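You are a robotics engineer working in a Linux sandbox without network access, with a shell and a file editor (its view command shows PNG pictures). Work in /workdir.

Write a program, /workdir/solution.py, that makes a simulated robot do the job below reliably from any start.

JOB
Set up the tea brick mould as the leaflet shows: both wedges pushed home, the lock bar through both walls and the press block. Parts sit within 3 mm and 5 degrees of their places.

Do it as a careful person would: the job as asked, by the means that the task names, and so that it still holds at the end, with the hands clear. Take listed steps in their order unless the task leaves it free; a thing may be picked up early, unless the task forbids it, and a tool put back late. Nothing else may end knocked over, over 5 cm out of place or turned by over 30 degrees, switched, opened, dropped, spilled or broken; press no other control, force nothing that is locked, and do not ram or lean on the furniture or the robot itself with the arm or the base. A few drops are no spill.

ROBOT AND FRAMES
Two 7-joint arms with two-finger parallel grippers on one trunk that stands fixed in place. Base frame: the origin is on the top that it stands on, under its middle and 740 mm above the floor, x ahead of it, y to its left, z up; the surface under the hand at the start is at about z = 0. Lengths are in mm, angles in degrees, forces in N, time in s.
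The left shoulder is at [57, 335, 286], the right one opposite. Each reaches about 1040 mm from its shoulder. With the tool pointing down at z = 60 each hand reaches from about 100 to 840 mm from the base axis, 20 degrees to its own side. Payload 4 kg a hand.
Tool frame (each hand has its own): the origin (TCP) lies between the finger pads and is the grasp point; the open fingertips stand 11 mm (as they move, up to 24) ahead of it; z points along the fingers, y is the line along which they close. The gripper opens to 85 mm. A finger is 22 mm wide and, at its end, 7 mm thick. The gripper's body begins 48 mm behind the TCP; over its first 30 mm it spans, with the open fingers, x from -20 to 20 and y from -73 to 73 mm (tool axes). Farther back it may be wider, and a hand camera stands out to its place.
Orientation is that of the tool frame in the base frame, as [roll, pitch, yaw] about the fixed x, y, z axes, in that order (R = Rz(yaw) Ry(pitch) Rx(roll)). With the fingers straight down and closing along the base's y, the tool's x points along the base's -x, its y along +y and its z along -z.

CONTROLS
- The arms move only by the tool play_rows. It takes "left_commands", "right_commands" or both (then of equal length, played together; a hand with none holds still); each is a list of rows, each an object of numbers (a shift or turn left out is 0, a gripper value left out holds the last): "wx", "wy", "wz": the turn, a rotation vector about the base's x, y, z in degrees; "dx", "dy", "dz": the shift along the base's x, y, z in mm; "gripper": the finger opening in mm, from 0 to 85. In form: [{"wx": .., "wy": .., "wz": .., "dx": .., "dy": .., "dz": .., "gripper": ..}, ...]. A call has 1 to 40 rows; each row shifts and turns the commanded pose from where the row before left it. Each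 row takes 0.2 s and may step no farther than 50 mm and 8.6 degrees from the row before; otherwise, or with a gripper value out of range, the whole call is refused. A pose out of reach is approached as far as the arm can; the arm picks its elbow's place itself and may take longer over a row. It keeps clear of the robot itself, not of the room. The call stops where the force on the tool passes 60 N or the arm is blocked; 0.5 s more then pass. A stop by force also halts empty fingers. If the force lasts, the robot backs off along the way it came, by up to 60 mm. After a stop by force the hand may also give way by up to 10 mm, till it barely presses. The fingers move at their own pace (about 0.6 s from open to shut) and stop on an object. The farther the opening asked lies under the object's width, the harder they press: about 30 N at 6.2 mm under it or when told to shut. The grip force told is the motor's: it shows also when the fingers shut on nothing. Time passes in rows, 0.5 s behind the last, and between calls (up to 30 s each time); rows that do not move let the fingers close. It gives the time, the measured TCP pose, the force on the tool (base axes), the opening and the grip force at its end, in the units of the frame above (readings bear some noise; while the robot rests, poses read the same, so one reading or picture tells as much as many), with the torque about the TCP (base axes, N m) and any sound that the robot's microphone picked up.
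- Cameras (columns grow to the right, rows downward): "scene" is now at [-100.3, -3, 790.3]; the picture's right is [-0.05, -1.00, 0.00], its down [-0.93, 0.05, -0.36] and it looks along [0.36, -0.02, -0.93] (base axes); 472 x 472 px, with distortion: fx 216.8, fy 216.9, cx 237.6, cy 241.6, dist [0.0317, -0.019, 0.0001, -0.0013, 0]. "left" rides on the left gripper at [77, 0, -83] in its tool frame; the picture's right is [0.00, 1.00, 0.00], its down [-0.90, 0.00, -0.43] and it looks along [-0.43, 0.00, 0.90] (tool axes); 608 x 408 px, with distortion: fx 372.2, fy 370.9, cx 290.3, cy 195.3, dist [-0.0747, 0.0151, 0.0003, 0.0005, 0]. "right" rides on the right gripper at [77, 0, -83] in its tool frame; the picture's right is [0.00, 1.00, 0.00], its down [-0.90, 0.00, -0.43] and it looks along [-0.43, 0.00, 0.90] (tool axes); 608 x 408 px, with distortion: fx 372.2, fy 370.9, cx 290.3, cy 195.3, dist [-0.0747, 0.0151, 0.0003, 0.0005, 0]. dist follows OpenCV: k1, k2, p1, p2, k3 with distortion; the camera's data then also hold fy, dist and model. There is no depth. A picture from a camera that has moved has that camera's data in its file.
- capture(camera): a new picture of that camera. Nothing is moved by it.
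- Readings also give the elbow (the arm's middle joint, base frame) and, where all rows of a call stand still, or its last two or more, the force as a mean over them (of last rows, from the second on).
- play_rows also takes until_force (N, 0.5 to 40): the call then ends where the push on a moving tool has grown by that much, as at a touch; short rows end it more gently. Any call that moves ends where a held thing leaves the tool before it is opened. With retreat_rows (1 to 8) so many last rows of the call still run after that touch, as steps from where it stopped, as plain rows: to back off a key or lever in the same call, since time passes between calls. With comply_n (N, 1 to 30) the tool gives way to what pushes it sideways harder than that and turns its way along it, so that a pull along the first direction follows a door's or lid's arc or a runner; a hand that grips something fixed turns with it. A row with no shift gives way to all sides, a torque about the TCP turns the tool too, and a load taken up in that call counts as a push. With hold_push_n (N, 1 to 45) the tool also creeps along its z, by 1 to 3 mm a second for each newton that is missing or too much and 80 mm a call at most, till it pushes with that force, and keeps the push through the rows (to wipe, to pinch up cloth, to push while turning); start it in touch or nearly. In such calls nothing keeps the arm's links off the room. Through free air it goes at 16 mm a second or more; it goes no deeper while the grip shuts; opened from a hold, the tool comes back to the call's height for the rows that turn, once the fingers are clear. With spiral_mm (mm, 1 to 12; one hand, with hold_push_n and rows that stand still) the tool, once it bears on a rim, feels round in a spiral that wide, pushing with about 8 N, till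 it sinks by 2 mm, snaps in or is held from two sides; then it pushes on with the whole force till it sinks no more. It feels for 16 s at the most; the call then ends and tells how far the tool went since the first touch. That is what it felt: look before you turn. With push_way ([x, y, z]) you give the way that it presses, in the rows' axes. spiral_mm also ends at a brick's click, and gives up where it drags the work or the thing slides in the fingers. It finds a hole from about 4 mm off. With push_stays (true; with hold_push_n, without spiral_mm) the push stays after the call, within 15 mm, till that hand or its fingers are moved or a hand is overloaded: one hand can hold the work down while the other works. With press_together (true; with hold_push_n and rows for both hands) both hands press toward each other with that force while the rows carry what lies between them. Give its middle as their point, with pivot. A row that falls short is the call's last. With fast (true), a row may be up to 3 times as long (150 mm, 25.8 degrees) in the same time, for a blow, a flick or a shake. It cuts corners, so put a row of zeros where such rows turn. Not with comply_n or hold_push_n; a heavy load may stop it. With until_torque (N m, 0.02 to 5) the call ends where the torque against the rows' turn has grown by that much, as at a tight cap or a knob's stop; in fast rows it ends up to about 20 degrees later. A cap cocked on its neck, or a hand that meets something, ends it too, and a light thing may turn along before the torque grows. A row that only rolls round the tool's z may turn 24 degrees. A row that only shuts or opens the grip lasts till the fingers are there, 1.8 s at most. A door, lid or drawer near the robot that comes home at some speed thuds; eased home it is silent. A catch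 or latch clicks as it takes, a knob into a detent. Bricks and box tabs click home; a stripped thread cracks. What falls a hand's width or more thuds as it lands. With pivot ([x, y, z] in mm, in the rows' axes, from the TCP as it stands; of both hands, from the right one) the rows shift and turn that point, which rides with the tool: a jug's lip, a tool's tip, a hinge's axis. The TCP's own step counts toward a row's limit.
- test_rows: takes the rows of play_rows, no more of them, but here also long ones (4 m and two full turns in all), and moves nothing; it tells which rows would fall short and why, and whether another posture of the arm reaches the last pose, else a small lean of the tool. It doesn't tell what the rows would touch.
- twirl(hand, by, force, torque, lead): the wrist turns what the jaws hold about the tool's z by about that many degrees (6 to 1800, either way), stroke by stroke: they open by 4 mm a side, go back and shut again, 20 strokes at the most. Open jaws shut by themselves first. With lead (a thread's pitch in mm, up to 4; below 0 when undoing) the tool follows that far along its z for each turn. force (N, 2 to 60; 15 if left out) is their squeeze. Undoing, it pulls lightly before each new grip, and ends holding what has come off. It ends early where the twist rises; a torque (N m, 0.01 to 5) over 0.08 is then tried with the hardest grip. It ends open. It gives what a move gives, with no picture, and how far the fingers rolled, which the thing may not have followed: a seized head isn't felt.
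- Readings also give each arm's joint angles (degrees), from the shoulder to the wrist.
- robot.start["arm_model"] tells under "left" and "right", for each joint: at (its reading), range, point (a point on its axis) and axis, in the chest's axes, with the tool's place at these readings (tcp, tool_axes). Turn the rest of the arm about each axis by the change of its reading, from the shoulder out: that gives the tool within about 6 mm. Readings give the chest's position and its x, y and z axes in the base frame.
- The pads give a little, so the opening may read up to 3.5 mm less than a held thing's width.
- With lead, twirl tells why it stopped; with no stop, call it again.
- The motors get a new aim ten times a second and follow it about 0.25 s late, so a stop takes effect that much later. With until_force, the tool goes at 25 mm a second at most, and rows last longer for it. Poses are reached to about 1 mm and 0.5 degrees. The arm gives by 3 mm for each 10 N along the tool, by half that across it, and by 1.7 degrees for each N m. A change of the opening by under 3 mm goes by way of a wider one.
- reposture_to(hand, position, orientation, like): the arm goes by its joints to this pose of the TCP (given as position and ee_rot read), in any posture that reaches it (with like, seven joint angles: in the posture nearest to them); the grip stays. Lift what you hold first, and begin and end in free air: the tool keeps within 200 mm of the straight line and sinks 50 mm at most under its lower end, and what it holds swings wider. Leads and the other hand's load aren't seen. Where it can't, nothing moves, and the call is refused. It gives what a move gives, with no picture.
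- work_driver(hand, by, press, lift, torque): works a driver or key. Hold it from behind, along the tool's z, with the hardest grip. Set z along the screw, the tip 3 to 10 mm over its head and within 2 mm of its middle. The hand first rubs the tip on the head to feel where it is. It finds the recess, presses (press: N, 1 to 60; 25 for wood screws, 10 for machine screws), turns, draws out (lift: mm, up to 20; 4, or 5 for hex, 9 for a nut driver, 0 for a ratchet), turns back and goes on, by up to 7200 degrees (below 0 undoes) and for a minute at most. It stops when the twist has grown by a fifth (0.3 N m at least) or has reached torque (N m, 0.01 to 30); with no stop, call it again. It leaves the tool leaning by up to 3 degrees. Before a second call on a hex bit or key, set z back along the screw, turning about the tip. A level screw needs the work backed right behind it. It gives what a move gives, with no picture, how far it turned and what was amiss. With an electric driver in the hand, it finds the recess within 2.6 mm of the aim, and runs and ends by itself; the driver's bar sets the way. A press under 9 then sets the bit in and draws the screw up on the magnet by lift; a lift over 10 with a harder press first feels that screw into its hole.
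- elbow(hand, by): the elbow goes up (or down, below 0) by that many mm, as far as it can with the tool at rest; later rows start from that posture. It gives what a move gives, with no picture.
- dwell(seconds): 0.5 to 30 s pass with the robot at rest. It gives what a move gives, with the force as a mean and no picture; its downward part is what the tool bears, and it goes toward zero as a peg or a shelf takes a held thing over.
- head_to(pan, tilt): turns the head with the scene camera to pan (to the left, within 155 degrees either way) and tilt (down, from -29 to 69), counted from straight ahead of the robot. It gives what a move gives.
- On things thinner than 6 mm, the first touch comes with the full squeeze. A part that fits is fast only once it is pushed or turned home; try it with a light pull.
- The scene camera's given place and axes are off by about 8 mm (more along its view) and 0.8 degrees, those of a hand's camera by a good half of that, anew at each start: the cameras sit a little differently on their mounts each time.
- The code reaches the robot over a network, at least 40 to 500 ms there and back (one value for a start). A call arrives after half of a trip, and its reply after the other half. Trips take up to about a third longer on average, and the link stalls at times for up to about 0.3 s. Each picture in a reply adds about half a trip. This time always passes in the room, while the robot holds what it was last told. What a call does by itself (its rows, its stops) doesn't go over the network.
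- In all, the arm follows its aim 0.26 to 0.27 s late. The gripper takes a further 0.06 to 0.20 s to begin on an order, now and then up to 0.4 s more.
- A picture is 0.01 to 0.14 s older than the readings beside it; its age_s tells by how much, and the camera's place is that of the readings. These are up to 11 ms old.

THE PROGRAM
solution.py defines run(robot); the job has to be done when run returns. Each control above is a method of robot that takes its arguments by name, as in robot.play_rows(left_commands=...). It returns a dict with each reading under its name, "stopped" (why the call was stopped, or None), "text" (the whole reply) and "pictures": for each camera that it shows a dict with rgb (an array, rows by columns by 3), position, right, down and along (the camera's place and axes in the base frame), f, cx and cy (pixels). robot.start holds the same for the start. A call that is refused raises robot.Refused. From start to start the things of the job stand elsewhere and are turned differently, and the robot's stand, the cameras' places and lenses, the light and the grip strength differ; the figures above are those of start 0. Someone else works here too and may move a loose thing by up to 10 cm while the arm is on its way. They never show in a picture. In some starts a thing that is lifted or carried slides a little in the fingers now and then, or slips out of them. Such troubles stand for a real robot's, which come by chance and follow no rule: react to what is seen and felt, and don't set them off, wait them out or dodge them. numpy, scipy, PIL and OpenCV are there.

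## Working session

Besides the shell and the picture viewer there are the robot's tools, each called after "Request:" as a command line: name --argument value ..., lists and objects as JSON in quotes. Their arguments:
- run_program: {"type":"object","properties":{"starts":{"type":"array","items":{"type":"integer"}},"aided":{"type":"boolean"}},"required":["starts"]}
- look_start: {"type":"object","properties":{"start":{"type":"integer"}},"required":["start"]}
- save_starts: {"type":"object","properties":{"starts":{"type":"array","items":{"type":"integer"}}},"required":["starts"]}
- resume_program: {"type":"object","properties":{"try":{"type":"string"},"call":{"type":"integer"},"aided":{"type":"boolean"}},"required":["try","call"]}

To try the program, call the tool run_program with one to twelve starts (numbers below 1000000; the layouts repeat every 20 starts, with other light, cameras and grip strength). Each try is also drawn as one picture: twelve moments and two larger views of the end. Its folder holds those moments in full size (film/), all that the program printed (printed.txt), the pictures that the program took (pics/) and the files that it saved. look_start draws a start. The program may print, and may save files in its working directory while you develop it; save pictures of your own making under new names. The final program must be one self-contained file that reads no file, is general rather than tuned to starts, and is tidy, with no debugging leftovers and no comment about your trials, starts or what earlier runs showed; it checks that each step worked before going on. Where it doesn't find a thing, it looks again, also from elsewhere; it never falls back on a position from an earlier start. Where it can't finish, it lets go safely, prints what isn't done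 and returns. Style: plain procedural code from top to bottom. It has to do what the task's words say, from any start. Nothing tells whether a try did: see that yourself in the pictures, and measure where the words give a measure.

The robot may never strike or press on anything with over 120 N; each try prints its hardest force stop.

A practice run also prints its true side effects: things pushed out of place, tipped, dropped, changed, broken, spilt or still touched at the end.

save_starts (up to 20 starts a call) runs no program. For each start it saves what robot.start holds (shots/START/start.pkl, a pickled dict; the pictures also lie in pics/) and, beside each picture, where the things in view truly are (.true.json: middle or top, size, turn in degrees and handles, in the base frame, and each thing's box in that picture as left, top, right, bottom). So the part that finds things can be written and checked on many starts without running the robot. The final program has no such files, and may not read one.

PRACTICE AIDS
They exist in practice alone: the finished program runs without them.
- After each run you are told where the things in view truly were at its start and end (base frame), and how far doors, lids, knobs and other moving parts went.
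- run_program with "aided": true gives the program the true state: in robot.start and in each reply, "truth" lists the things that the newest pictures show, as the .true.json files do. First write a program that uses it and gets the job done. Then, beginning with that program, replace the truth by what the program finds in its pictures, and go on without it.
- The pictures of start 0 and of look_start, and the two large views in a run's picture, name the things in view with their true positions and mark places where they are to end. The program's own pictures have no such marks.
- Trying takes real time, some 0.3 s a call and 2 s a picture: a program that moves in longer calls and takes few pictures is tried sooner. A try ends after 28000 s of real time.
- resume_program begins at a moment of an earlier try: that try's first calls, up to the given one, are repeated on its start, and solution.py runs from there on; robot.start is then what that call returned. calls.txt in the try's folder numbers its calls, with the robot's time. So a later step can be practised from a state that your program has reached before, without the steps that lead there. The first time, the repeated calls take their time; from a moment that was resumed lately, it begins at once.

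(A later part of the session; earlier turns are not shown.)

```bash
cd /workdir && cat dev/geo.py && cat dump.py && python dump.py | head -150
```

```text
import numpy as np, cv2
from scipy.spatial.transform import Rotation as Rot
from scipy.ndimage import map_coordinates
FACES = [(0,1,3,2),(4,6,7,5),(0,4,5,1),(2,3,7,6),(0,2,6,4),(1,5,7,3)]
EDGES = [(a, a|b) for a in range(8) for b in (1,2,4) if not a & b]
def box(x0,x1,y0,y1,z0,z1):
    return np.array([[x,y,z] for x in (x0,x1) for y in (y0,y1) for z in (z0,z1)], float)
def planes(v):
    out=[]
    c=v.mean(0)
    for f in FACES:
        n=np.cross(v[f[2]]-v[f[0]], v[f[3]]-v[f[1]]); n/=np.linalg.norm(n)
        d=n@v[list(f)].mean(0)
        if n@c>d: n,d=-n,-d
        out.append([*n,d])
    return np.array(out)
def mirror(sol, ax):
    m=np.ones(3); m[ax]=-1
    return sol+[s*m for s in sol]
def bed(p):
    H=p['H'];L=p['L'];W=p['W']
    s=[box(0,L,0,W,0,H-p['sd']), box(0,p['px'],0,p['py'],H-p['sd'],H-p['pd']), box(p['px'],L,0,p['py'],H-p['sd'],H),
       box(0,L,p['py'],p['s0'],H-p['sd'],H), box(p['sl'],L,p['s0'],p['s1'],H-p['sd'],H), box(0,L,p['s1'],W,H-p['sd'],H),
       box(p['c0'],p['c1'],p['cy'],p['co'],H,p['T'])]
    b=box(0,p['c0'],p['bt'],p['co'],H,p['T']); b[[0,4],1]=p['bb']
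    return mirror(mirror(s+[b],0),1)
def longwall(p):
    L,T,H=p['L'],p['T'],p['H']
    s=[box(0,p['hw'],-T,T,0,p['h0']),box(0,p['hw'],-T,T,p['h1'],H),box(p['hw'],p['g0'],-T,T,0,H),
       box(p['g0'],p['g1'],-T+p['gd'],T,p['gz'],H),box(p['g0'],p['g1'],-T,T,0,p['gz']),box(p['g1'],L,-T,T,0,H)]
    return mirror(s,0)
def short(p): return [box(-p['T'],p['T'],-p['L'],p['L'],0,p['H'])]
def wedge(p):
    b=box(-p['L'],p['L'],-p['T'],p['T'],0,p['H']); b[[2,6],1]=p['B']
    return [b]
def block(p):
    return mirror([box(0,p['fx'],-p['fy'],p['fy'],0,p['fz']),box(0,p['hw'],-p['T'],p['T'],p['fz'],p['h0']),box(0,p['hw'],-p['T'],p['T'],p['h1'],p['H']),box(p['hw'],p['L'],-p['T'],p['T'],p['fz'],p['H'])],0)
def plate(p): return [box(-p['L'],p['L'],-p['W'],p['W'],p['Z'],p['H'])]
def bar(p):
    T=p['T'];t=p['t']
    b=box(-T,T,p['M'],p['L'],0,2*T); b[[2,3,6,7]]=[[-t,p['L'],T-t],[-t,p['L'],T+t],[t,p['L'],T-t],[t,p['L'],T+t]]
    return mirror([box(-T,T,0,p['M'],0,2*T),b],1)
def inside(PL,P):
    return ((np.einsum('sfk,nk->nsf',PL[:,:,:3],P)-PL[:,:,3])<=1e-9).all(2).any(1)
def creases(sol, step=2.0):
    PL=np.array([planes(s) for s in sol])
    ids=[];outs=[];seen=set()
    ang=(np.arange(16)+.5)*np.pi/8
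    for si,v in enumerate(sol):
        for a,b in EDGES:
            d=v[b]-v[a]; l=np.linalg.norm(d); d=d/l
            n=max(1,int(round(l/step)))
            u=np.eye(3)[np.argmin(abs(d))]; u=u-d*(u@d); u/=np.linalg.norm(u); w=np.cross(d,u)
            ring=np.outer(np.cos(ang),u)+np.outer(np.sin(ang),w)
            for t in (np.arange(n)+.5)/n:
                P=v[a]+t*l*d
                ins=inside(PL,P+.2*ring)
                key=tuple(np.round(P/1.0).astype(int))
                if ins.sum() in (0,8,16) or key in seen: continue
                seen.add(key)
                o=ring[~ins].sum(0); o/=np.linalg.norm(o)
                ids.append((si,a,b,t,ins.sum()<8)); outs.append(o)
    return np.array(ids),np.array(outs),PL
def points(sol,ids):
    V=np.array(sol); s,a,b=ids[:,:3].T.astype(int)
    d=V[s,b]-V[s,a]
    return V[s,a]+d*ids[:,3:4], d/np.linalg.norm(d,axis=1)[:,None]
def blocked(PL,C,P):
    den=np.einsum('sfk,nk->nsf',PL[:,:,:3],P-C); num=PL[:,:,3]-PL[:,:,:3]@C
    den=np.where(abs(den)<1e-9,1e-9,den)
    t=num/den
    t0=np.where(den<0,t,0).max(2); t1=np.where(den>0,t,1).min(2)
    return (np.maximum(t0,0)<np.minimum(t1,1)).any(1)
def project(K,Pc):
    f,fy,cx,cy,(k1,k2,p1,p2,k3)=K
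    x=Pc[:,0]/Pc[:,2];y=Pc[:,1]/Pc[:,2];r=x*x+y*y
    g=1+r*(k1+r*(k2+r*k3))
    return np.stack([f*(x*g+2*p1*x*y+p2*(r+2*x*x))+cx, fy*(y*g+p1*(r+2*y*y)+2*p2*x*y)+cy],1)
def intr(c): return (c['f'],c['fy'],c['cx'],c['cy'],c['dist'])
def camRT(c):
    R=np.array([c['right'],c['down'],c['along']]).T
    U,_,V=np.linalg.svd(R)
    return U@V,np.array(c['position'],float)
def Rz(a): return Rot.from_euler('z',a,degrees=True).as_matrix()
def search(im,uv,nrm,W):
    s=np.arange(-W-1.5,W+1.51,.5)
    tan=nrm[:,::-1]*[1,-1]
    prof=0
    for k in(-1.5,0,1.5):
        q=(uv[:,None]+s[None,:,None]*nrm[:,None]+k*tan[:,None]).astype(np.float32)
        prof=prof+cv2.remap(im,q[...,0],q[...,1],cv2.INTER_CUBIC,borderMode=cv2.BORDER_REPLICATE)/3
    g=np.linalg.norm(prof[:,2:]-prof[:,:-2],axis=2); s=s[1:-1]
    pk=(g[:,1:-1]>=g[:,:-2])&(g[:,1:-1]>g[:,2:])
    sc=np.where(pk,g[:,1:-1]*np.exp(-.5*(s[1:-1]/W)**2),0)
    j=sc.argmax(1)+1;i=np.arange(len(j))
    a,b,c=g[i,j-1],g[i,j],g[i,j+1]
    off=s[j]+.25*(a-c)/np.minimum(a-2*b+c,-1e-6)
    return off,np.where(sc.max(1)>0,b,0)
import json,pickle,numpy as np,cv2
for s in range(20):
    t=json.load(open(f'shots/{s}/pics/000_scene.true.json'))
    d=pickle.load(open(f'shots/{s}/start.pkl','rb'))
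    print(s,'head',d['head pan, tilt'],'cam',d['pictures']['scene']['position'],d['pictures']['scene']['f'],d['pictures']['scene']['rgb'].shape,'L',d['left_position'],'R',d['right_position'],'chest',d['chest position'], d['pictures']['left']['f'],d['pictures']['left']['rgb'].shape)
    for x in t['things']:
        print('   ',x['name'],x['centre'],x['size'],x['yaw'],x['tilt'],{k:v for k,v in x.items() if k not in('name','centre','size','yaw','tilt','box','foot_top_z')})
0 head [-2.8, 68.8] cam [-100.3   -3.   790.3] 216.8 (472, 472, 3) L [472.8, 267.8, 305.2] R [448.4, -101.7, 316.4] chest [-0.1, -0.2, 285.8] 372.2 (408, 608, 3)
    iron mould bed [194.0, 90.0, 19.0] [170.0, 140.0, 38.0] 112.0 0 {}
    brass pattern plate [262.0, 268.0, 6.0] [83.0, 53.0, 11.0] 53.0 0 {}
    long mould wall [364.0, 216.0, 36.0] [130.0, 15.0, 72.0] -86.0 0 {}
    short mould wall [455.0, 310.0, 18.0] [12.0, 63.0, 36.0] -59.0 0 {}
    dark wedge [410.0, 252.0, 19.0] [40.0, 16.0, 38.0] 59.0 0 {}
    long mould wall [329.0, -112.0, 36.0] [130.0, 15.0, 72.0] -96.0 0 {}
    short mould wall [386.0, -220.0, 18.0] [12.0, 63.0, 36.0] 173.0 0 {}
    dark wedge [87.0, -236.0, 19.0] [40.0, 16.0, 38.0] -134.0 0 {}
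    press block [147.0, -75.0, 31.0] [108.0, 53.0, 62.0] -179.0 0 {}
    steel lock bar [350.0, 43.0, 5.0] [10.0, 130.0, 10.0] -158.0 0 {}
    brick mould leaflet [544.0, 60.0, 133.0] [420.0, 193.0, 265.0] -90.0 0 {}
1 head [-0.2, 61.9] cam [-9.06e+01 -3.00e-01  7.98e+02] 218.4 (472, 472, 3) L [405.5, 217.1, 319.0] R [445.5, -113.6, 326.8] chest [0.0, -0.0, 285.6] 372.2 (408, 608, 3)
    iron mould bed [311.0, 29.0, 19.0] [170.0, 140.0, 38.0] -93.0 0 {}
    brass pattern plate [136.0, 92.0, 6.0] [83.0, 53.0, 11.0] -2.0 0 {}
    long mould wall [419.0, 245.0, 36.0] [130.0, 15.0, 72.0] -91.0 0 {}
    short mould wall [178.0, 307.0, 18.0] [12.0, 63.0, 36.0] 63.0 0 {}
    dark wedge [200.0, 209.0, 19.0] [40.0, 16.0, 38.0] -137.0 0 {}
    long mould wall [358.0, -226.0, 36.0] [130.0, 15.0, 72.0] -90.0 0 {}
    short mould wall [289.0, -139.0, 18.0] [12.0, 63.0, 36.0] 110.0 0 {}
    dark wedge [196.0, -103.0, 19.0] [40.0, 16.0, 38.0] -26.0 0 {}
    press block [138.0, -200.0, 31.0] [108.0, 53.0, 62.0] 16.0 0 {}
    steel lock bar [429.0, 8.0, 5.0] [10.0, 130.0, 10.0] 3.0 0 {}
    brick mould leaflet [555.0, -46.0, 133.0] [420.0, 193.0, 265.0] -92.0 0 {}
2 head [-14.0, 66.6] cam [-99.1 -15.2 792.5] 224.7 (472, 472, 3) L [540.3, -56.5, 308.7] R [389.5, -491.5, 336.1] chest [-0.1, -0.2, 285.7] 372.2 (408, 608, 3)
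    iron mould bed [330.0, -112.0, 19.0] [170.0, 140.0, 38.0] 107.0 0 {}
    brass pattern plate [138.0, 71.0, 6.0] [83.0, 53.0, 11.0] -93.0 0 {}
    long mould wall [357.0, 71.0, 36.0] [130.0, 15.0, 72.0] -72.0 0 {}
    short mould wall [433.0, 133.0, 18.0] [12.0, 63.0, 36.0] -74.0 0 {}
    dark wedge [280.0, 30.0, 19.0] [40.0, 16.0, 38.0] 127.0 0 {}
    long mould wall [410.0, -328.0, 36.0] [130.0, 15.0, 72.0] -91.0 0 {}
    short mould wall [267.0, -445.0, 18.0] [12.0, 63.0, 36.0] 132.0 0 {}
    dark wedge [204.0, -328.0, 19.0] [40.0, 16.0, 38.0] 54.0 0 {}
    press block [55.0, -174.0, 31.0] [108.0, 53.0, 62.0] 31.0 0 {}
    steel lock bar [452.0, -19.0, 5.0] [10.0, 130.0, 10.0] -4.0 0 {}
    brick mould leaflet [598.0, -72.0, 133.0] [420.0, 193.0, 265.0] -88.0 0 {}
    flask collar [350.0, -585.0, 15.0] [55.0, 55.0, 29.0] -90.0 0 {}
    bamboo flask cap [375.0, -685.0, 17.0] [55.0, 55.0, 34.0] -90.0 0 {}
    grip sleeve [255.0, -665.0, 28.0] [60.0, 60.0, 56.0] -90.0 0 {}
    tea flask leaflet [539.0, -800.0, 133.0] [420.0, 193.0, 265.0] -90.0 0 {}
    glass flask [295.0, -800.0, 60.0] [59.0, 59.0, 120.0] -90.0 0 {}
3 head [33.9, 54.0] cam [-94.2  44.3 808.3] 208.5 (472, 472, 3) L [167.8, 662.3, 330.7] R [376.0, 16.2, 298.9] chest [0.2, -0.0, 285.8] 372.2 (408, 608, 3)
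    iron mould bed [214.0, 427.0, 19.0] [170.0, 140.0, 38.0] -77.0 0 {}
    brass pattern plate [133.0, 651.0, 6.0] [83.0, 53.0, 11.0] 40.0 0 {}
    long mould wall [350.0, 634.0, 36.0] [130.0, 15.0, 72.0] -98.0 0 {}
    short mould wall [422.0, 506.0, 18.0] [12.0, 63.0, 36.0] -110.0 0 {}
    dark wedge [274.0, 605.0, 19.0] [40.0, 16.0, 38.0] 166.0 0 {}
    long mould wall [283.0, 189.0, 36.0] [130.0, 15.0, 72.0] -62.0 0 {}
    short mould wall [163.0, 559.0, 18.0] [12.0, 63.0, 36.0] 71.0 0 {}
    dark wedge [430.0, 445.0, 19.0] [40.0, 16.0, 38.0] -177.0 0 {}
    press block [127.0, 139.0, 31.0] [108.0, 53.0, 62.0] -33.0 0 {}
    steel lock bar [352.0, 423.0, 5.0] [10.0, 130.0, 10.0] 12.0 0 {}
    flask collar [350.0, -85.0, 15.0] [55.0, 55.0, 29.0] -90.0 0 {}
    bamboo flask cap [375.0, -185.0, 17.0] [55.0, 55.0, 34.0] -90.0 0 {}
    grip sleeve [255.0, -165.0, 28.0] [60.0, 60.0, 56.0] -90.0 0 {}
    tea flask leaflet [539.0, -300.0, 133.0] [420.0, 193.0, 265.0] -90.0 0 {}
    glass flask [295.0, -300.0, 60.0] [59.0, 59.0, 120.0] -90.0 0 {}
4 head [1.9, 68.8] cam [-100.4    1.9  790.2] 213.6 (472, 472, 3) L [430.5, 161.7, 307.9] R [434.8, -150.6, 275.3] chest [0.1, 0.1, 285.7] 372.2 (408, 608, 3)
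    iron mould bed [271.0, 20.0, 19.0] [170.0, 140.0, 38.0] 179.0 0 {}
    brass pattern plate [101.0, 115.0, 6.0] [83.0, 53.0, 11.0] -120.0 0 {}
    long mould wall [382.0, 209.0, 36.0] [130.0, 15.0, 72.0] -97.0 0 {}
    short mould wall [315.0, 276.0, 18.0] [12.0, 63.0, 36.0] -129.0 0 {}
    dark wedge [429.0, 38.0, 19.0] [40.0, 16.0, 38.0] 99.0 0 {}
    long mould wall [371.0, -163.0, 36.0] [130.0, 15.0, 72.0] -112.0 0 {}
    short mould wall [95.0, -19.0, 18.0] [12.0, 63.0, 36.0] 161.0 0 {}
    dark wedge [285.0, -144.0, 19.0] [40.0, 16.0, 38.0] 146.0 0 {}
    press block [194.0, -261.0, 31.0] [108.0, 53.0, 62.0] -82.0 0 {}
    steel lock bar [475.0, -251.0, 5.0] [10.0, 130.0, 10.0] 159.0 0 {}
    brick mould leaflet [580.0, 55.0, 133.0] [420.0, 193.0, 265.0] -83.0 0 {}
    flask collar [350.0, -485.0, 15.0] [55.0, 55.0, 29.0] -90.0 0 {}
5 head [-21.7, 62.8] cam [-96.6 -25.1 796.8] 239.9 (472, 472, 3) L [541.5, -43.3, 319.8] R [404.3, -363.7, 319.4] chest [-0.1, 0.0, 285.8] 372.2 (408, 608, 3)
    iron mould bed [314.0, -122.0, 19.0] [170.0, 140.0, 38.0] -89.0 0 {}
    brass pattern plate [278.0, 145.0, 6.0] [83.0, 53.0, 11.0] -149.0 0 {}
    long mould wall [453.0, 68.0, 36.0] [130.0, 15.0, 72.0] -95.0 0 {}
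    short mould wall [330.0, 42.0, 18.0] [12.0, 63.0, 36.0] -55.0 0 {}
    dark wedge [125.0, -12.0, 19.0] [40.0, 16.0, 38.0] 66.0 0 {}
    long mould wall [432.0, -323.0, 36.0] [130.0, 15.0, 72.0] -66.0 0 {}
    short mould wall [179.0, -210.0, 18.0] [12.0, 63.0, 36.0] -47.0 0 {}
    dark wedge [217.0, -6.0, 19.0] [40.0, 16.0, 38.0] -161.0 0 {}
    press block [297.0, -370.0, 31.0] [108.0, 53.0, 62.0] -152.0 0 {}
    steel lock bar [431.0, -106.0, 5.0] [10.0, 130.0, 10.0] -15.0 0 {}
    brick mould leaflet [598.0, -107.0, 133.0] [420.0, 193.0, 265.0] -90.0 0 {}
    flask collar [350.0, -585.0, 15.0] [55.0, 55.0, 29.0] -90.0 0 {}
    bamboo flask cap [375.0, -685.0, 17.0] [55.0, 55.0, 34.0] -90.0 0 {}
    grip sleeve [255.0, -665.0, 28.0] [60.0, 60.0, 56.0] -90.0 0 {}
6 head [-6.4, 60.2] cam [-88.8  -8.  800. ] 243.7 (472, 472, 3) L [447.1, 107.1, 327.0] R [365.7, -279.3, 331.3] chest [-0.0, 0.0, 285.8] 372.2 (408, 608, 3)
    iron mould bed [253.0, -97.0, 19.0] [170.0, 140.0, 38.0] 9.0 0 {}
    brass pattern plate [228.0, 81.0, 6.0] [83.0, 53.0, 11.0] 166.0 0 {}
    long mould wall [408.0, 163.0, 36.0] [130.0, 15.0, 72.0] -64.0 0 {}
    short mould wall [212.0, 240.0, 18.0] [12.0, 63.0, 36.0] 97.0 0 {}
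    dark wedge [325.0, 229.0, 19.0] [40.0, 16.0, 38.0] -89.0 0 {}
    long mould wall [415.0, -238.0, 36.0] [130.0, 15.0, 72.0] -121.0 0 {}
    short mould wall [324.0, -359.0, 18.0] [12.0, 63.0, 36.0] 91.0 0 {}
    dark wedge [96.0, -236.0, 19.0] [40.0, 16.0, 38.0] -172.0 0 {}
    press block [290.0, -289.0, 31.0] [108.0, 53.0, 62.0] 7.0 0 {}
    steel lock bar [416.0, -82.0, 5.0] [10.0, 130.0, 10.0] 166.0 0 {}
    brick mould leaflet [595.0, 45.0, 133.0] [420.0, 193.0, 265.0] -91.0 0 {}
    flask collar [350.0, -535.0, 15.0] [55.0, 55.0, 29.0] -90.0 0 {}
7 head [-1.2, 68.8] cam [-100.3   -1.2  790.2] 218.2 (472, 472, 3) L [386.9, 248.9, 345.9] R [367.8, -78.6, 342.4] chest [0.0, 0.2, 285.8] 372.2 (408, 608, 3)
    iron mould bed [266.0, 76.0, 19.0] [170.0, 140.0, 38.0] -94.0 0 {}
    brass pattern plate [15.0, 127.0, 6.0] [83.0, 53.0, 11.0] 134.0 0 {}
    long mould wall [284.0, 272.0, 36.0] [130.0, 15.0, 72.0] -65.0 0 {}
    short mould wall [346.0, 215.0, 18.0] [12.0, 63.0, 36.0] 3.0 0 {}
    dark wedge [142.0, 32.0, 19.0] [40.0, 16.0, 38.0] -32.0 0 {}
    long mould wall [275.0, -126.0, 36.0] [130.0, 15.0, 72.0] -84.0 0 {}
    short mould wall [382.0, -78.0, 18.0] [12.0, 63.0, 36.0] 171.0 0 {}
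    dark wedge [188.0, -159.0, 19.0] [40.0, 16.0, 38.0] -156.0 0 {}
    press block [84.0, -211.0, 31.0] [108.0, 53.0, 62.0] -98.0 0 {}
    steel lock bar [377.0, 66.0, 5.0] [10.0, 130.0, 10.0] -175.0 0 {}
    brick mould leaflet [544.0, 60.0, 133.0] [420.0, 193.0, 265.0] -90.0 0 {}
8 head [-4.1, 60.0] cam [-88.2  -5.1 800.3] 249.7 (472, 472, 3) L [448.7, 100.5, 292.0] R [353.1, -294.8, 341.5] chest [-0.0, 0.1, 286.0] 372.2 (408, 608, 3)
    iron mould bed [199.0, -42.0, 19.0] [170.0, 140.0, 38.0] -20.0 0 {}
    brass pattern plate [197.0, 184.0, 6.0] [83.0, 53.0, 11.0] -138.0 0 {}
    long mould wall [362.0, 132.0, 36.0] [130.0, 15.0, 72.0] -61.0 0 {}
    short mould wall [289.0, 262.0, 18.0] [12.0, 63.0, 36.0] 106.0 0 {}
    dark wedge [385.0, -37.0, 19.0] [40.0, 16.0, 38.0] -7.0 0 {}
    long mould wall [366.0, -154.0, 36.0] [130.0, 15.0, 72.0] -103.0 0 {}
    short mould wall [396.0, -260.0, 18.0] [12.0, 63.0, 36.0] 82.0 0 {}
    dark wedge [171.0, -316.0, 19.0] [40.0, 16.0, 38.0] 38.0 0 {}
    press block [256.0, -229.0, 31.0] [108.0, 53.0, 62.0] -78.0 0 {}
    steel lock bar [519.0, 172.0, 5.0] [10.0, 130.0, 10.0] -164.0 0 {}
    brick mould leaflet [568.0, -145.0, 133.0] [420.0, 193.0, 265.0] -97.0 0 {}
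    flask collar [350.0, -535.0, 15.0] [55.0, 55.0, 29.0] -90.0 0 {}
9 head [-8.5, 66.8] cam [-98.2  -9.3 792.3] 207.1 (472, 472, 3) L [438.4, 321.6, 312.0] R [440.4, -132.6, 326.3] chest [0.1, -0.1, 286.0] 372.2 (408, 608, 3)
    iron mould bed [330.0, 9.0, 19.0] [170.0, 140.0, 38.0] -174.0 0 {}
    brass pattern plate [295.0, 237.0, 6.0] [83.0, 53.0, 11.0] 56.0 0 {}
    long mould wall [412.0, 198.0, 36.0] [130.0, 15.0, 72.0] -80.0 0 {}
    short mould wall [187.0, 159.0, 18.0] [12.0, 63.0, 36.0] -155.0 0 {}
    dark wedge [356.0, 333.0, 19.0] [40.0, 16.0, 38.0] 62.0 0 {}
    long mould wall [394.0, -160.0, 36.0] [130.0, 15.0, 72.0] -76.0 0 {}
    short mould wall [414.0, -295.0, 18.0] [12.0, 63.0, 36.0] 119.0 0 {}
    dark wedge [233.0, -260.0, 19.0] [40.0, 16.0, 38.0] 19.0 0 {}
    press block [153.0, 30.0, 31.0] [108.0, 53.0, 62.0] 56.0 0 {}
    steel lock bar [293.0, -162.0, 5.0] [10.0, 130.0, 10.0] -71.0 0 {}
    brick mould leaflet [575.0, 37.0, 133.0] [420.0, 193.0, 265.0] -85.0 0 {}
10 head [14.3, 59.7] cam [-89.9  17.8 800.7] 219.6 (472, 472, 3) L [436.8, 323.6, 329.2] R [373.8, -43.6, 287.9] chest [0.0, 0.1, 286.1] 372.2 (408, 608, 3)
    iron mould bed [219.0, 123.0, 19.0] [170.0, 140.0, 38.0] 85.0 0 {}
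    brass pattern plate [50.0, 192.0, 6.0] [83.0, 53.0, 11.0] 46.0 0 {}
    long mould wall [350.0, 334.0, 36.0] [130.0, 15.0, 72.0] -87.0 0 {}
    short mould wall [304.0, 309.0, 18.0] [12.0, 63.0, 36.0] 15.0 0 {}
    dark wedge [440.0, 100.0, 19.0] [40.0, 16.0, 38.0] -137.0 0 {}
    long mould wall [337.0, -149.0, 36.0] [130.0, 15.0, 72.0] -93.0 0 {}
    short mould wall [173.0, -225.0, 18.0] [12.0, 63.0, 36.0] 90.0 0 {}
    dark wedge [85.0, 61.0, 19.0] [40.0, 16.0, 38.0] -16.0 0 {}
    press block [116.0, -124.0, 31.0] [108.0, 53.0, 62.0] -98.0 0 {}
    steel lock bar [276.0, -44.0, 5.0] [10.0, 130.0, 10.0] 92.0 0 {}
    brick mould leaflet [592.0, 165.0, 133.0] [420.0, 193.0, 265.0] -89.0 0 {}
    flask collar [350.0, -385.0, 15.0] [55.0, 55.0, 29.0] -90.0 0 {}
11 head [3.7, 62.3] cam [-91.3   4.4 797.5] 220.5 (472, 472, 3) L [437.3, 142.2, 319.4] R [422.6, -181.1, 333.1] chest [-0.0, 0.1, 285.6] 372.2 (408, 608, 3)
    iron mould bed [299.0, -30.0, 19.0] [170.0, 140.0, 38.0] -10.0 0 {}
```

```bash
cd /workdir && python dump.py | tail -n +150 | cut -c1-110; cat dev/kin.py dev/sheet.py dev/m2.py | head -150
```

```text
    iron mould bed [299.0, -30.0, 19.0] [170.0, 140.0, 38.0] -10.0 0 {}
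    brass pattern plate [135.0, 48.0, 6.0] [83.0, 53.0, 11.0] -23.0 0 {}
    long mould wall [419.0, 183.0, 36.0] [130.0, 15.0, 72.0] -67.0 0 {}
    short mould wall [324.0, 109.0, 18.0] [12.0, 63.0, 36.0] 162.0 0 {}
    dark wedge [313.0, 351.0, 19.0] [40.0, 16.0, 38.0] -32.0 0 {}
    long mould wall [322.0, -215.0, 36.0] [130.0, 15.0, 72.0] -91.0 0 {}
    short mould wall [450.0, -294.0, 18.0] [12.0, 63.0, 36.0] 76.0 0 {}
    dark wedge [396.0, -166.0, 19.0] [40.0, 16.0, 38.0] 57.0 0 {}
    press block [237.0, -201.0, 31.0] [108.0, 53.0, 62.0] 104.0 0 {}
    steel lock bar [448.0, -102.0, 5.0] [10.0, 130.0, 10.0] -170.0 0 {}
    brick mould leaflet [581.0, -6.0, 133.0] [420.0, 193.0, 265.0] -91.0 0 {}
    flask collar [350.0, -485.0, 15.0] [55.0, 55.0, 29.0] -90.0 0 {}
12 head [10.9, 68.8] cam [-101.4   11.4  790.2] 213.8 (472, 472, 3) L [478.1, 258.7, 262.4] R [451.9, -85.0, 2
    iron mould bed [273.0, 11.0, 19.0] [170.0, 140.0, 38.0] -89.0 0 {}
    brass pattern plate [238.0, 197.0, 6.0] [83.0, 53.0, 11.0] -107.0 0 {}
    long mould wall [391.0, 218.0, 36.0] [130.0, 15.0, 72.0] -118.0 0 {}
    short mould wall [231.0, 360.0, 18.0] [12.0, 63.0, 36.0] 62.0 0 {}
    dark wedge [432.0, -2.0, 19.0] [40.0, 16.0, 38.0] 38.0 0 {}
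    long mould wall [427.0, -237.0, 36.0] [130.0, 15.0, 72.0] -113.0 0 {}
    short mould wall [119.0, 50.0, 18.0] [12.0, 63.0, 36.0] -68.0 0 {}
    dark wedge [109.0, -199.0, 19.0] [40.0, 16.0, 38.0] 155.0 0 {}
    press block [113.0, -78.0, 31.0] [108.0, 53.0, 62.0] 30.0 0 {}
    steel lock bar [315.0, -168.0, 5.0] [10.0, 130.0, 10.0] -7.0 0 {}
    brick mould leaflet [594.0, 10.0, 133.0] [420.0, 193.0, 265.0] -90.0 0 {}
13 head [-6.7, 63.4] cam [-93.2  -7.8 796.1] 242.0 (472, 472, 3) L [406.7, 215.1, 348.6] R [437.6, -141.5, 260
    iron mould bed [316.0, -16.0, 19.0] [170.0, 140.0, 38.0] -94.0 0 {}
    brass pattern plate [161.0, 42.0, 6.0] [83.0, 53.0, 11.0] -102.0 0 {}
    long mould wall [371.0, 259.0, 36.0] [130.0, 15.0, 72.0] -90.0 0 {}
    short mould wall [435.0, 145.0, 18.0] [12.0, 63.0, 36.0] 126.0 0 {}
    dark wedge [314.0, 222.0, 19.0] [40.0, 16.0, 38.0] -176.0 0 {}
    long mould wall [389.0, -192.0, 36.0] [130.0, 15.0, 72.0] -83.0 0 {}
    short mould wall [153.0, -103.0, 18.0] [12.0, 63.0, 36.0] -73.0 0 {}
    dark wedge [336.0, -196.0, 19.0] [40.0, 16.0, 38.0] -26.0 0 {}
    press block [244.0, -296.0, 31.0] [108.0, 53.0, 62.0] -93.0 0 {}
    steel lock bar [436.0, 11.0, 5.0] [10.0, 130.0, 10.0] -8.0 0 {}
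    brick mould leaflet [565.0, -113.0, 133.0] [420.0, 193.0, 265.0] -89.0 0 {}
    flask collar [350.0, -485.0, 15.0] [55.0, 55.0, 29.0] -90.0 0 {}
14 head [-13.0, 57.4] cam [-86.7 -17.  803.7] 219.5 (472, 472, 3) L [368.7, 73.6, 344.8] R [439.3, -319.9, 244
    iron mould bed [298.0, -104.0, 19.0] [170.0, 140.0, 38.0] -82.0 0 {}
    brass pattern plate [318.0, 53.0, 6.0] [83.0, 53.0, 11.0] -12.0 0 {}
    long mould wall [415.0, 92.0, 36.0] [130.0, 15.0, 72.0] -77.0 0 {}
    short mould wall [463.0, -20.0, 18.0] [12.0, 63.0, 36.0] -154.0 0 {}
    dark wedge [326.0, 235.0, 19.0] [40.0, 16.0, 38.0] 83.0 0 {}
    long mould wall [455.0, -295.0, 36.0] [130.0, 15.0, 72.0] -75.0 0 {}
    short mould wall [223.0, -267.0, 18.0] [12.0, 63.0, 36.0] 42.0 0 {}
    dark wedge [366.0, -308.0, 19.0] [40.0, 16.0, 38.0] -87.0 0 {}
    press block [110.0, -185.0, 31.0] [108.0, 53.0, 62.0] -60.0 0 {}
    steel lock bar [204.0, 199.0, 5.0] [10.0, 130.0, 10.0] 137.0 0 {}
    brick mould leaflet [600.0, -119.0, 133.0] [420.0, 193.0, 265.0] -90.0 0 {}
    flask collar [350.0, -585.0, 15.0] [55.0, 55.0, 29.0] -90.0 0 {}
    bamboo flask cap [375.0, -685.0, 17.0] [55.0, 55.0, 34.0] -90.0 0 {}
    grip sleeve [255.0, -665.0, 28.0] [60.0, 60.0, 56.0] -90.0 0 {}
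15 head [0.3, 64.5] cam [-9.420e+01  3.000e-01  7.948e+02] 209.6 (472, 472, 3) L [430.2, 162.4, 315.5] R [404.
    iron mould bed [278.0, -22.0, 19.0] [170.0, 140.0, 38.0] -96.0 0 {}
    brass pattern plate [166.0, 233.0, 6.0] [83.0, 53.0, 11.0] 122.0 0 {}
    long mould wall [342.0, 152.0, 36.0] [130.0, 15.0, 72.0] -99.0 0 {}
    short mould wall [265.0, 214.0, 18.0] [12.0, 63.0, 36.0] 143.0 0 {}
    dark wedge [322.0, 256.0, 19.0] [40.0, 16.0, 38.0] -104.0 0 {}
    long mould wall [347.0, -278.0, 36.0] [130.0, 15.0, 72.0] -93.0 0 {}
    short mould wall [399.0, -336.0, 18.0] [12.0, 63.0, 36.0] 136.0 0 {}
    dark wedge [290.0, -345.0, 19.0] [40.0, 16.0, 38.0] -146.0 0 {}
    press block [273.0, -218.0, 31.0] [108.0, 53.0, 62.0] -67.0 0 {}
    steel lock bar [117.0, -46.0, 5.0] [10.0, 130.0, 10.0] 176.0 0 {}
    brick mould leaflet [538.0, -47.0, 133.0] [420.0, 193.0, 265.0] -92.0 0 {}
    flask collar [300.0, -535.0, 15.0] [55.0, 55.0, 29.0] -90.0 0 {}
16 head [-7.7, 60.6] cam [-89.6  -9.6 799.5] 240.1 (472, 472, 3) L [485.2, 244.6, 251.0] R [415.8, -196.5, 330
    iron mould bed [301.0, -14.0, 19.0] [170.0, 140.0, 38.0] -92.0 0 {}
    brass pattern plate [250.0, 133.0, 6.0] [83.0, 53.0, 11.0] -18.0 0 {}
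    long mould wall [455.0, 157.0, 36.0] [130.0, 15.0, 72.0] -87.0 0 {}
    short mould wall [112.0, -44.0, 18.0] [12.0, 63.0, 36.0] 78.0 0 {}
    dark wedge [159.0, 250.0, 19.0] [40.0, 16.0, 38.0] -73.0 0 {}
    long mould wall [399.0, -285.0, 36.0] [130.0, 15.0, 72.0] -87.0 0 {}
    short mould wall [434.0, -65.0, 18.0] [12.0, 63.0, 36.0] 70.0 0 {}
    dark wedge [151.0, -172.0, 19.0] [40.0, 16.0, 38.0] -147.0 0 {}
    press block [201.0, -324.0, 31.0] [108.0, 53.0, 62.0] 15.0 0 {}
    steel lock bar [268.0, -232.0, 5.0] [10.0, 130.0, 10.0] 81.0 0 {}
    brick mould leaflet [600.0, -53.0, 133.0] [420.0, 193.0, 265.0] -92.0 0 {}
17 head [-4.6, 59.8] cam [-87.2  -5.9 799. ] 233.8 (472, 472, 3) L [404.3, 219.4, 320.2] R [496.7, -220.4, 246
    iron mould bed [184.0, 8.0, 19.0] [170.0, 140.0, 38.0] -168.0 0 {}
    brass pattern plate [310.0, 160.0, 6.0] [83.0, 53.0, 11.0] 78.0 0 {}
    long mould wall [422.0, 224.0, 36.0] [130.0, 15.0, 72.0] -90.0 0 {}
    short mould wall [442.0, 334.0, 18.0] [12.0, 63.0, 36.0] 113.0 0 {}
    dark wedge [182.0, 197.0, 19.0] [40.0, 16.0, 38.0] -54.0 0 {}
    long mould wall [384.0, -180.0, 36.0] [130.0, 15.0, 72.0] -84.0 0 {}
    short mould wall [111.0, -209.0, 18.0] [12.0, 63.0, 36.0] -162.0 0 {}
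    dark wedge [156.0, -315.0, 19.0] [40.0, 16.0, 38.0] 106.0 0 {}
    press block [248.0, -182.0, 31.0] [108.0, 53.0, 62.0] 9.0 0 {}
    steel lock bar [374.0, -55.0, 5.0] [10.0, 130.0, 10.0] 113.0 0 {}
    brick mould leaflet [561.0, -72.0, 133.0] [420.0, 193.0, 265.0] -87.0 0 {}
    flask collar [350.0, -485.0, 15.0] [55.0, 55.0, 29.0] -90.0 0 {}
    bamboo flask cap [375.0, -585.0, 17.0] [55.0, 55.0, 34.0] -90.0 0 {}
18 head [-3.1, 67.0] cam [-97.8  -3.4 792.1] 243.1 (472, 472, 3) L [452.0, 302.0, 317.4] R [437.8, -140.5, 337
    iron mould bed [273.0, 47.0, 19.0] [170.0, 140.0, 38.0] -173.0 0 {}
    brass pattern plate [250.0, 261.0, 6.0] [83.0, 53.0, 11.0] -175.0 0 {}
    long mould wall [392.0, 206.0, 36.0] [130.0, 15.0, 72.0] -93.0 0 {}
    short mould wall [76.0, 107.0, 18.0] [12.0, 63.0, 36.0] -145.0 0 {}
    dark wedge [327.0, 330.0, 19.0] [40.0, 16.0, 38.0] -26.0 0 {}
    long mould wall [273.0, -126.0, 36.0] [130.0, 15.0, 72.0] -66.0 0 {}
    short mould wall [167.0, -180.0, 18.0] [12.0, 63.0, 36.0] -179.0 0 {}
    dark wedge [370.0, -102.0, 19.0] [40.0, 16.0, 38.0] 108.0 0 {}
    press block [81.0, -241.0, 31.0] [108.0, 53.0, 62.0] -178.0 0 {}
    steel lock bar [243.0, 190.0, 5.0] [10.0, 130.0, 10.0] -95.0 0 {}
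    brick mould leaflet [544.0, 65.0, 133.0] [420.0, 193.0, 265.0] -88.0 0 {}
19 head [5.5, 59.9] cam [-88.3   6.9 800.4] 210.5 (472, 472, 3) L [457.7, 44.9, 246.6] R [461.6, -287.2, 308.5
    iron mould bed [202.0, -32.0, 19.0] [170.0, 140.0, 38.0] 151.0 0 {}
    brass pattern plate [137.0, 239.0, 6.0] [83.0, 53.0, 11.0] 165.0 0 {}
    long mould wall [344.0, 143.0, 36.0] [130.0, 15.0, 72.0] -87.0 0 {}
    short mould wall [334.0, 348.0, 18.0] [12.0, 63.0, 36.0] 135.0 0 {}
    dark wedge [139.0, 147.0, 19.0] [40.0, 16.0, 38.0] -37.0 0 {}
    long mould wall [385.0, -159.0, 36.0] [130.0, 15.0, 72.0] -95.0 0 {}
    short mould wall [270.0, -337.0, 18.0] [12.0, 63.0, 36.0] -147.0 0 {}
    dark wedge [554.0, -162.0, 19.0] [40.0, 16.0, 38.0] -174.0 0 {}
    press block [196.0, -223.0, 31.0] [108.0, 53.0, 62.0] 101.0 0 {}
    steel lock bar [298.0, 153.0, 5.0] [10.0, 130.0, 10.0] -2.0 0 {}
    brick mould leaflet [487.0, 142.0, 133.0] [420.0, 193.0, 265.0] -89.0 0 {}
    flask collar [300.0, -485.0, 15.0] [55.0, 55.0, 29.0] -90.0 0 {}
    bamboo flask cap [325.0, -585.0, 17.0] [55.0, 55.0, 34.0] -90.0 0 {}
import numpy as np
from scipy.spatial.transform import Rotation as Rot
def rod(a, t):
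    K = np.array([[0,-a[2],a[1]],[a[2],0,-a[0]],[-a[1],a[0],0]])
    return np.eye(3)+np.sin(t)*K+(1-np.cos(t))*K@K
def fk(m, q, chest=np.array([0,0,285.8])):
    R=np.eye(3); t=np.zeros(3); pts=[]; axs=[]
    for i in range(7):
        a=np.array(m['axis'][i]); a/=np.linalg.norm(a); p=np.array(m['point'][i])
        pts.append(R@p+t+chest); axs.append(R@a)
        Ri=rod(a,np.radians(q[i]-m['at'][i]))
        t=R@(p-Ri@p)+t; R=R@Ri
    return R@np.array(m['tcp'])+t+chest, R@np.array(m['tool_axes']).T, np.array(pts), np.array(axs)
import cv2,glob,numpy as np,pickle,sys
def sheet(S,idx,name,cols=3,flip=True):
    ims=[]
    for i in idx:
        im=S[i]['pic']['rgb'][:,:,::-1]
        im=(im[::-1,::-1] if flip else im).copy(); cv2.putText(im,str(i),(5,25),0,0.8,(0,0,255),2); ims.append(im)
    while len(ims)%cols: ims.append(ims[0]*0)
    cv2.imwrite(name,np.vstack([np.hstack(ims[i:i+cols]) for i in range(0,len(ims),cols)]))
import sys; sys.path.insert(0,'dev')
import measure as m
from measure import *
O,c,D=pickle.load(open('dev/m1.pkl','rb'))
for n in D: DIM[n][1].update(D[n][1])
DIM['bed'][1].update(H=17.8,pd=3,sd=8,T=37.8); DIM['long'][1].update(H=71.8); DIM['short'][1].update(H=35.8); DIM['wedge'][1].update(H=37.8); DIM['block'][1].update(H=61.8)
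c[6]=-.3
fixed=[('bed','T'),('long','H'),('short','H'),('wedge','H'),('block','H'),('bed','pd')]
for W in(2,1.5): solve(O,c,W,True,[0,1,2,3,4,5,6,7,8,9],fixed)
for n in DIM: print(n,{k:round(float(v),2) for k,v in DIM[n][1].items()})
drawall(O,c)
pickle.dump((O,c,DIM),open('dev/m2.pkl','wb'))
M0=np.array([[0,1,0],[-.9026,0,-.4305],[-.4305,0,.9026]]).T
for s in S:
    P,Q=s['pose']; R=Q@M0
    s['pic'].update(position=P+Q@[76.87,0,-83],right=R[:,0],down=R[:,1],along=R[:,2])
for W in(4,2,1.5): solve(O,c,W,False,[0,1,2,3,4,5,6],fixed)
print([(o[0],np.round(o[1],2)) for o in O])
```

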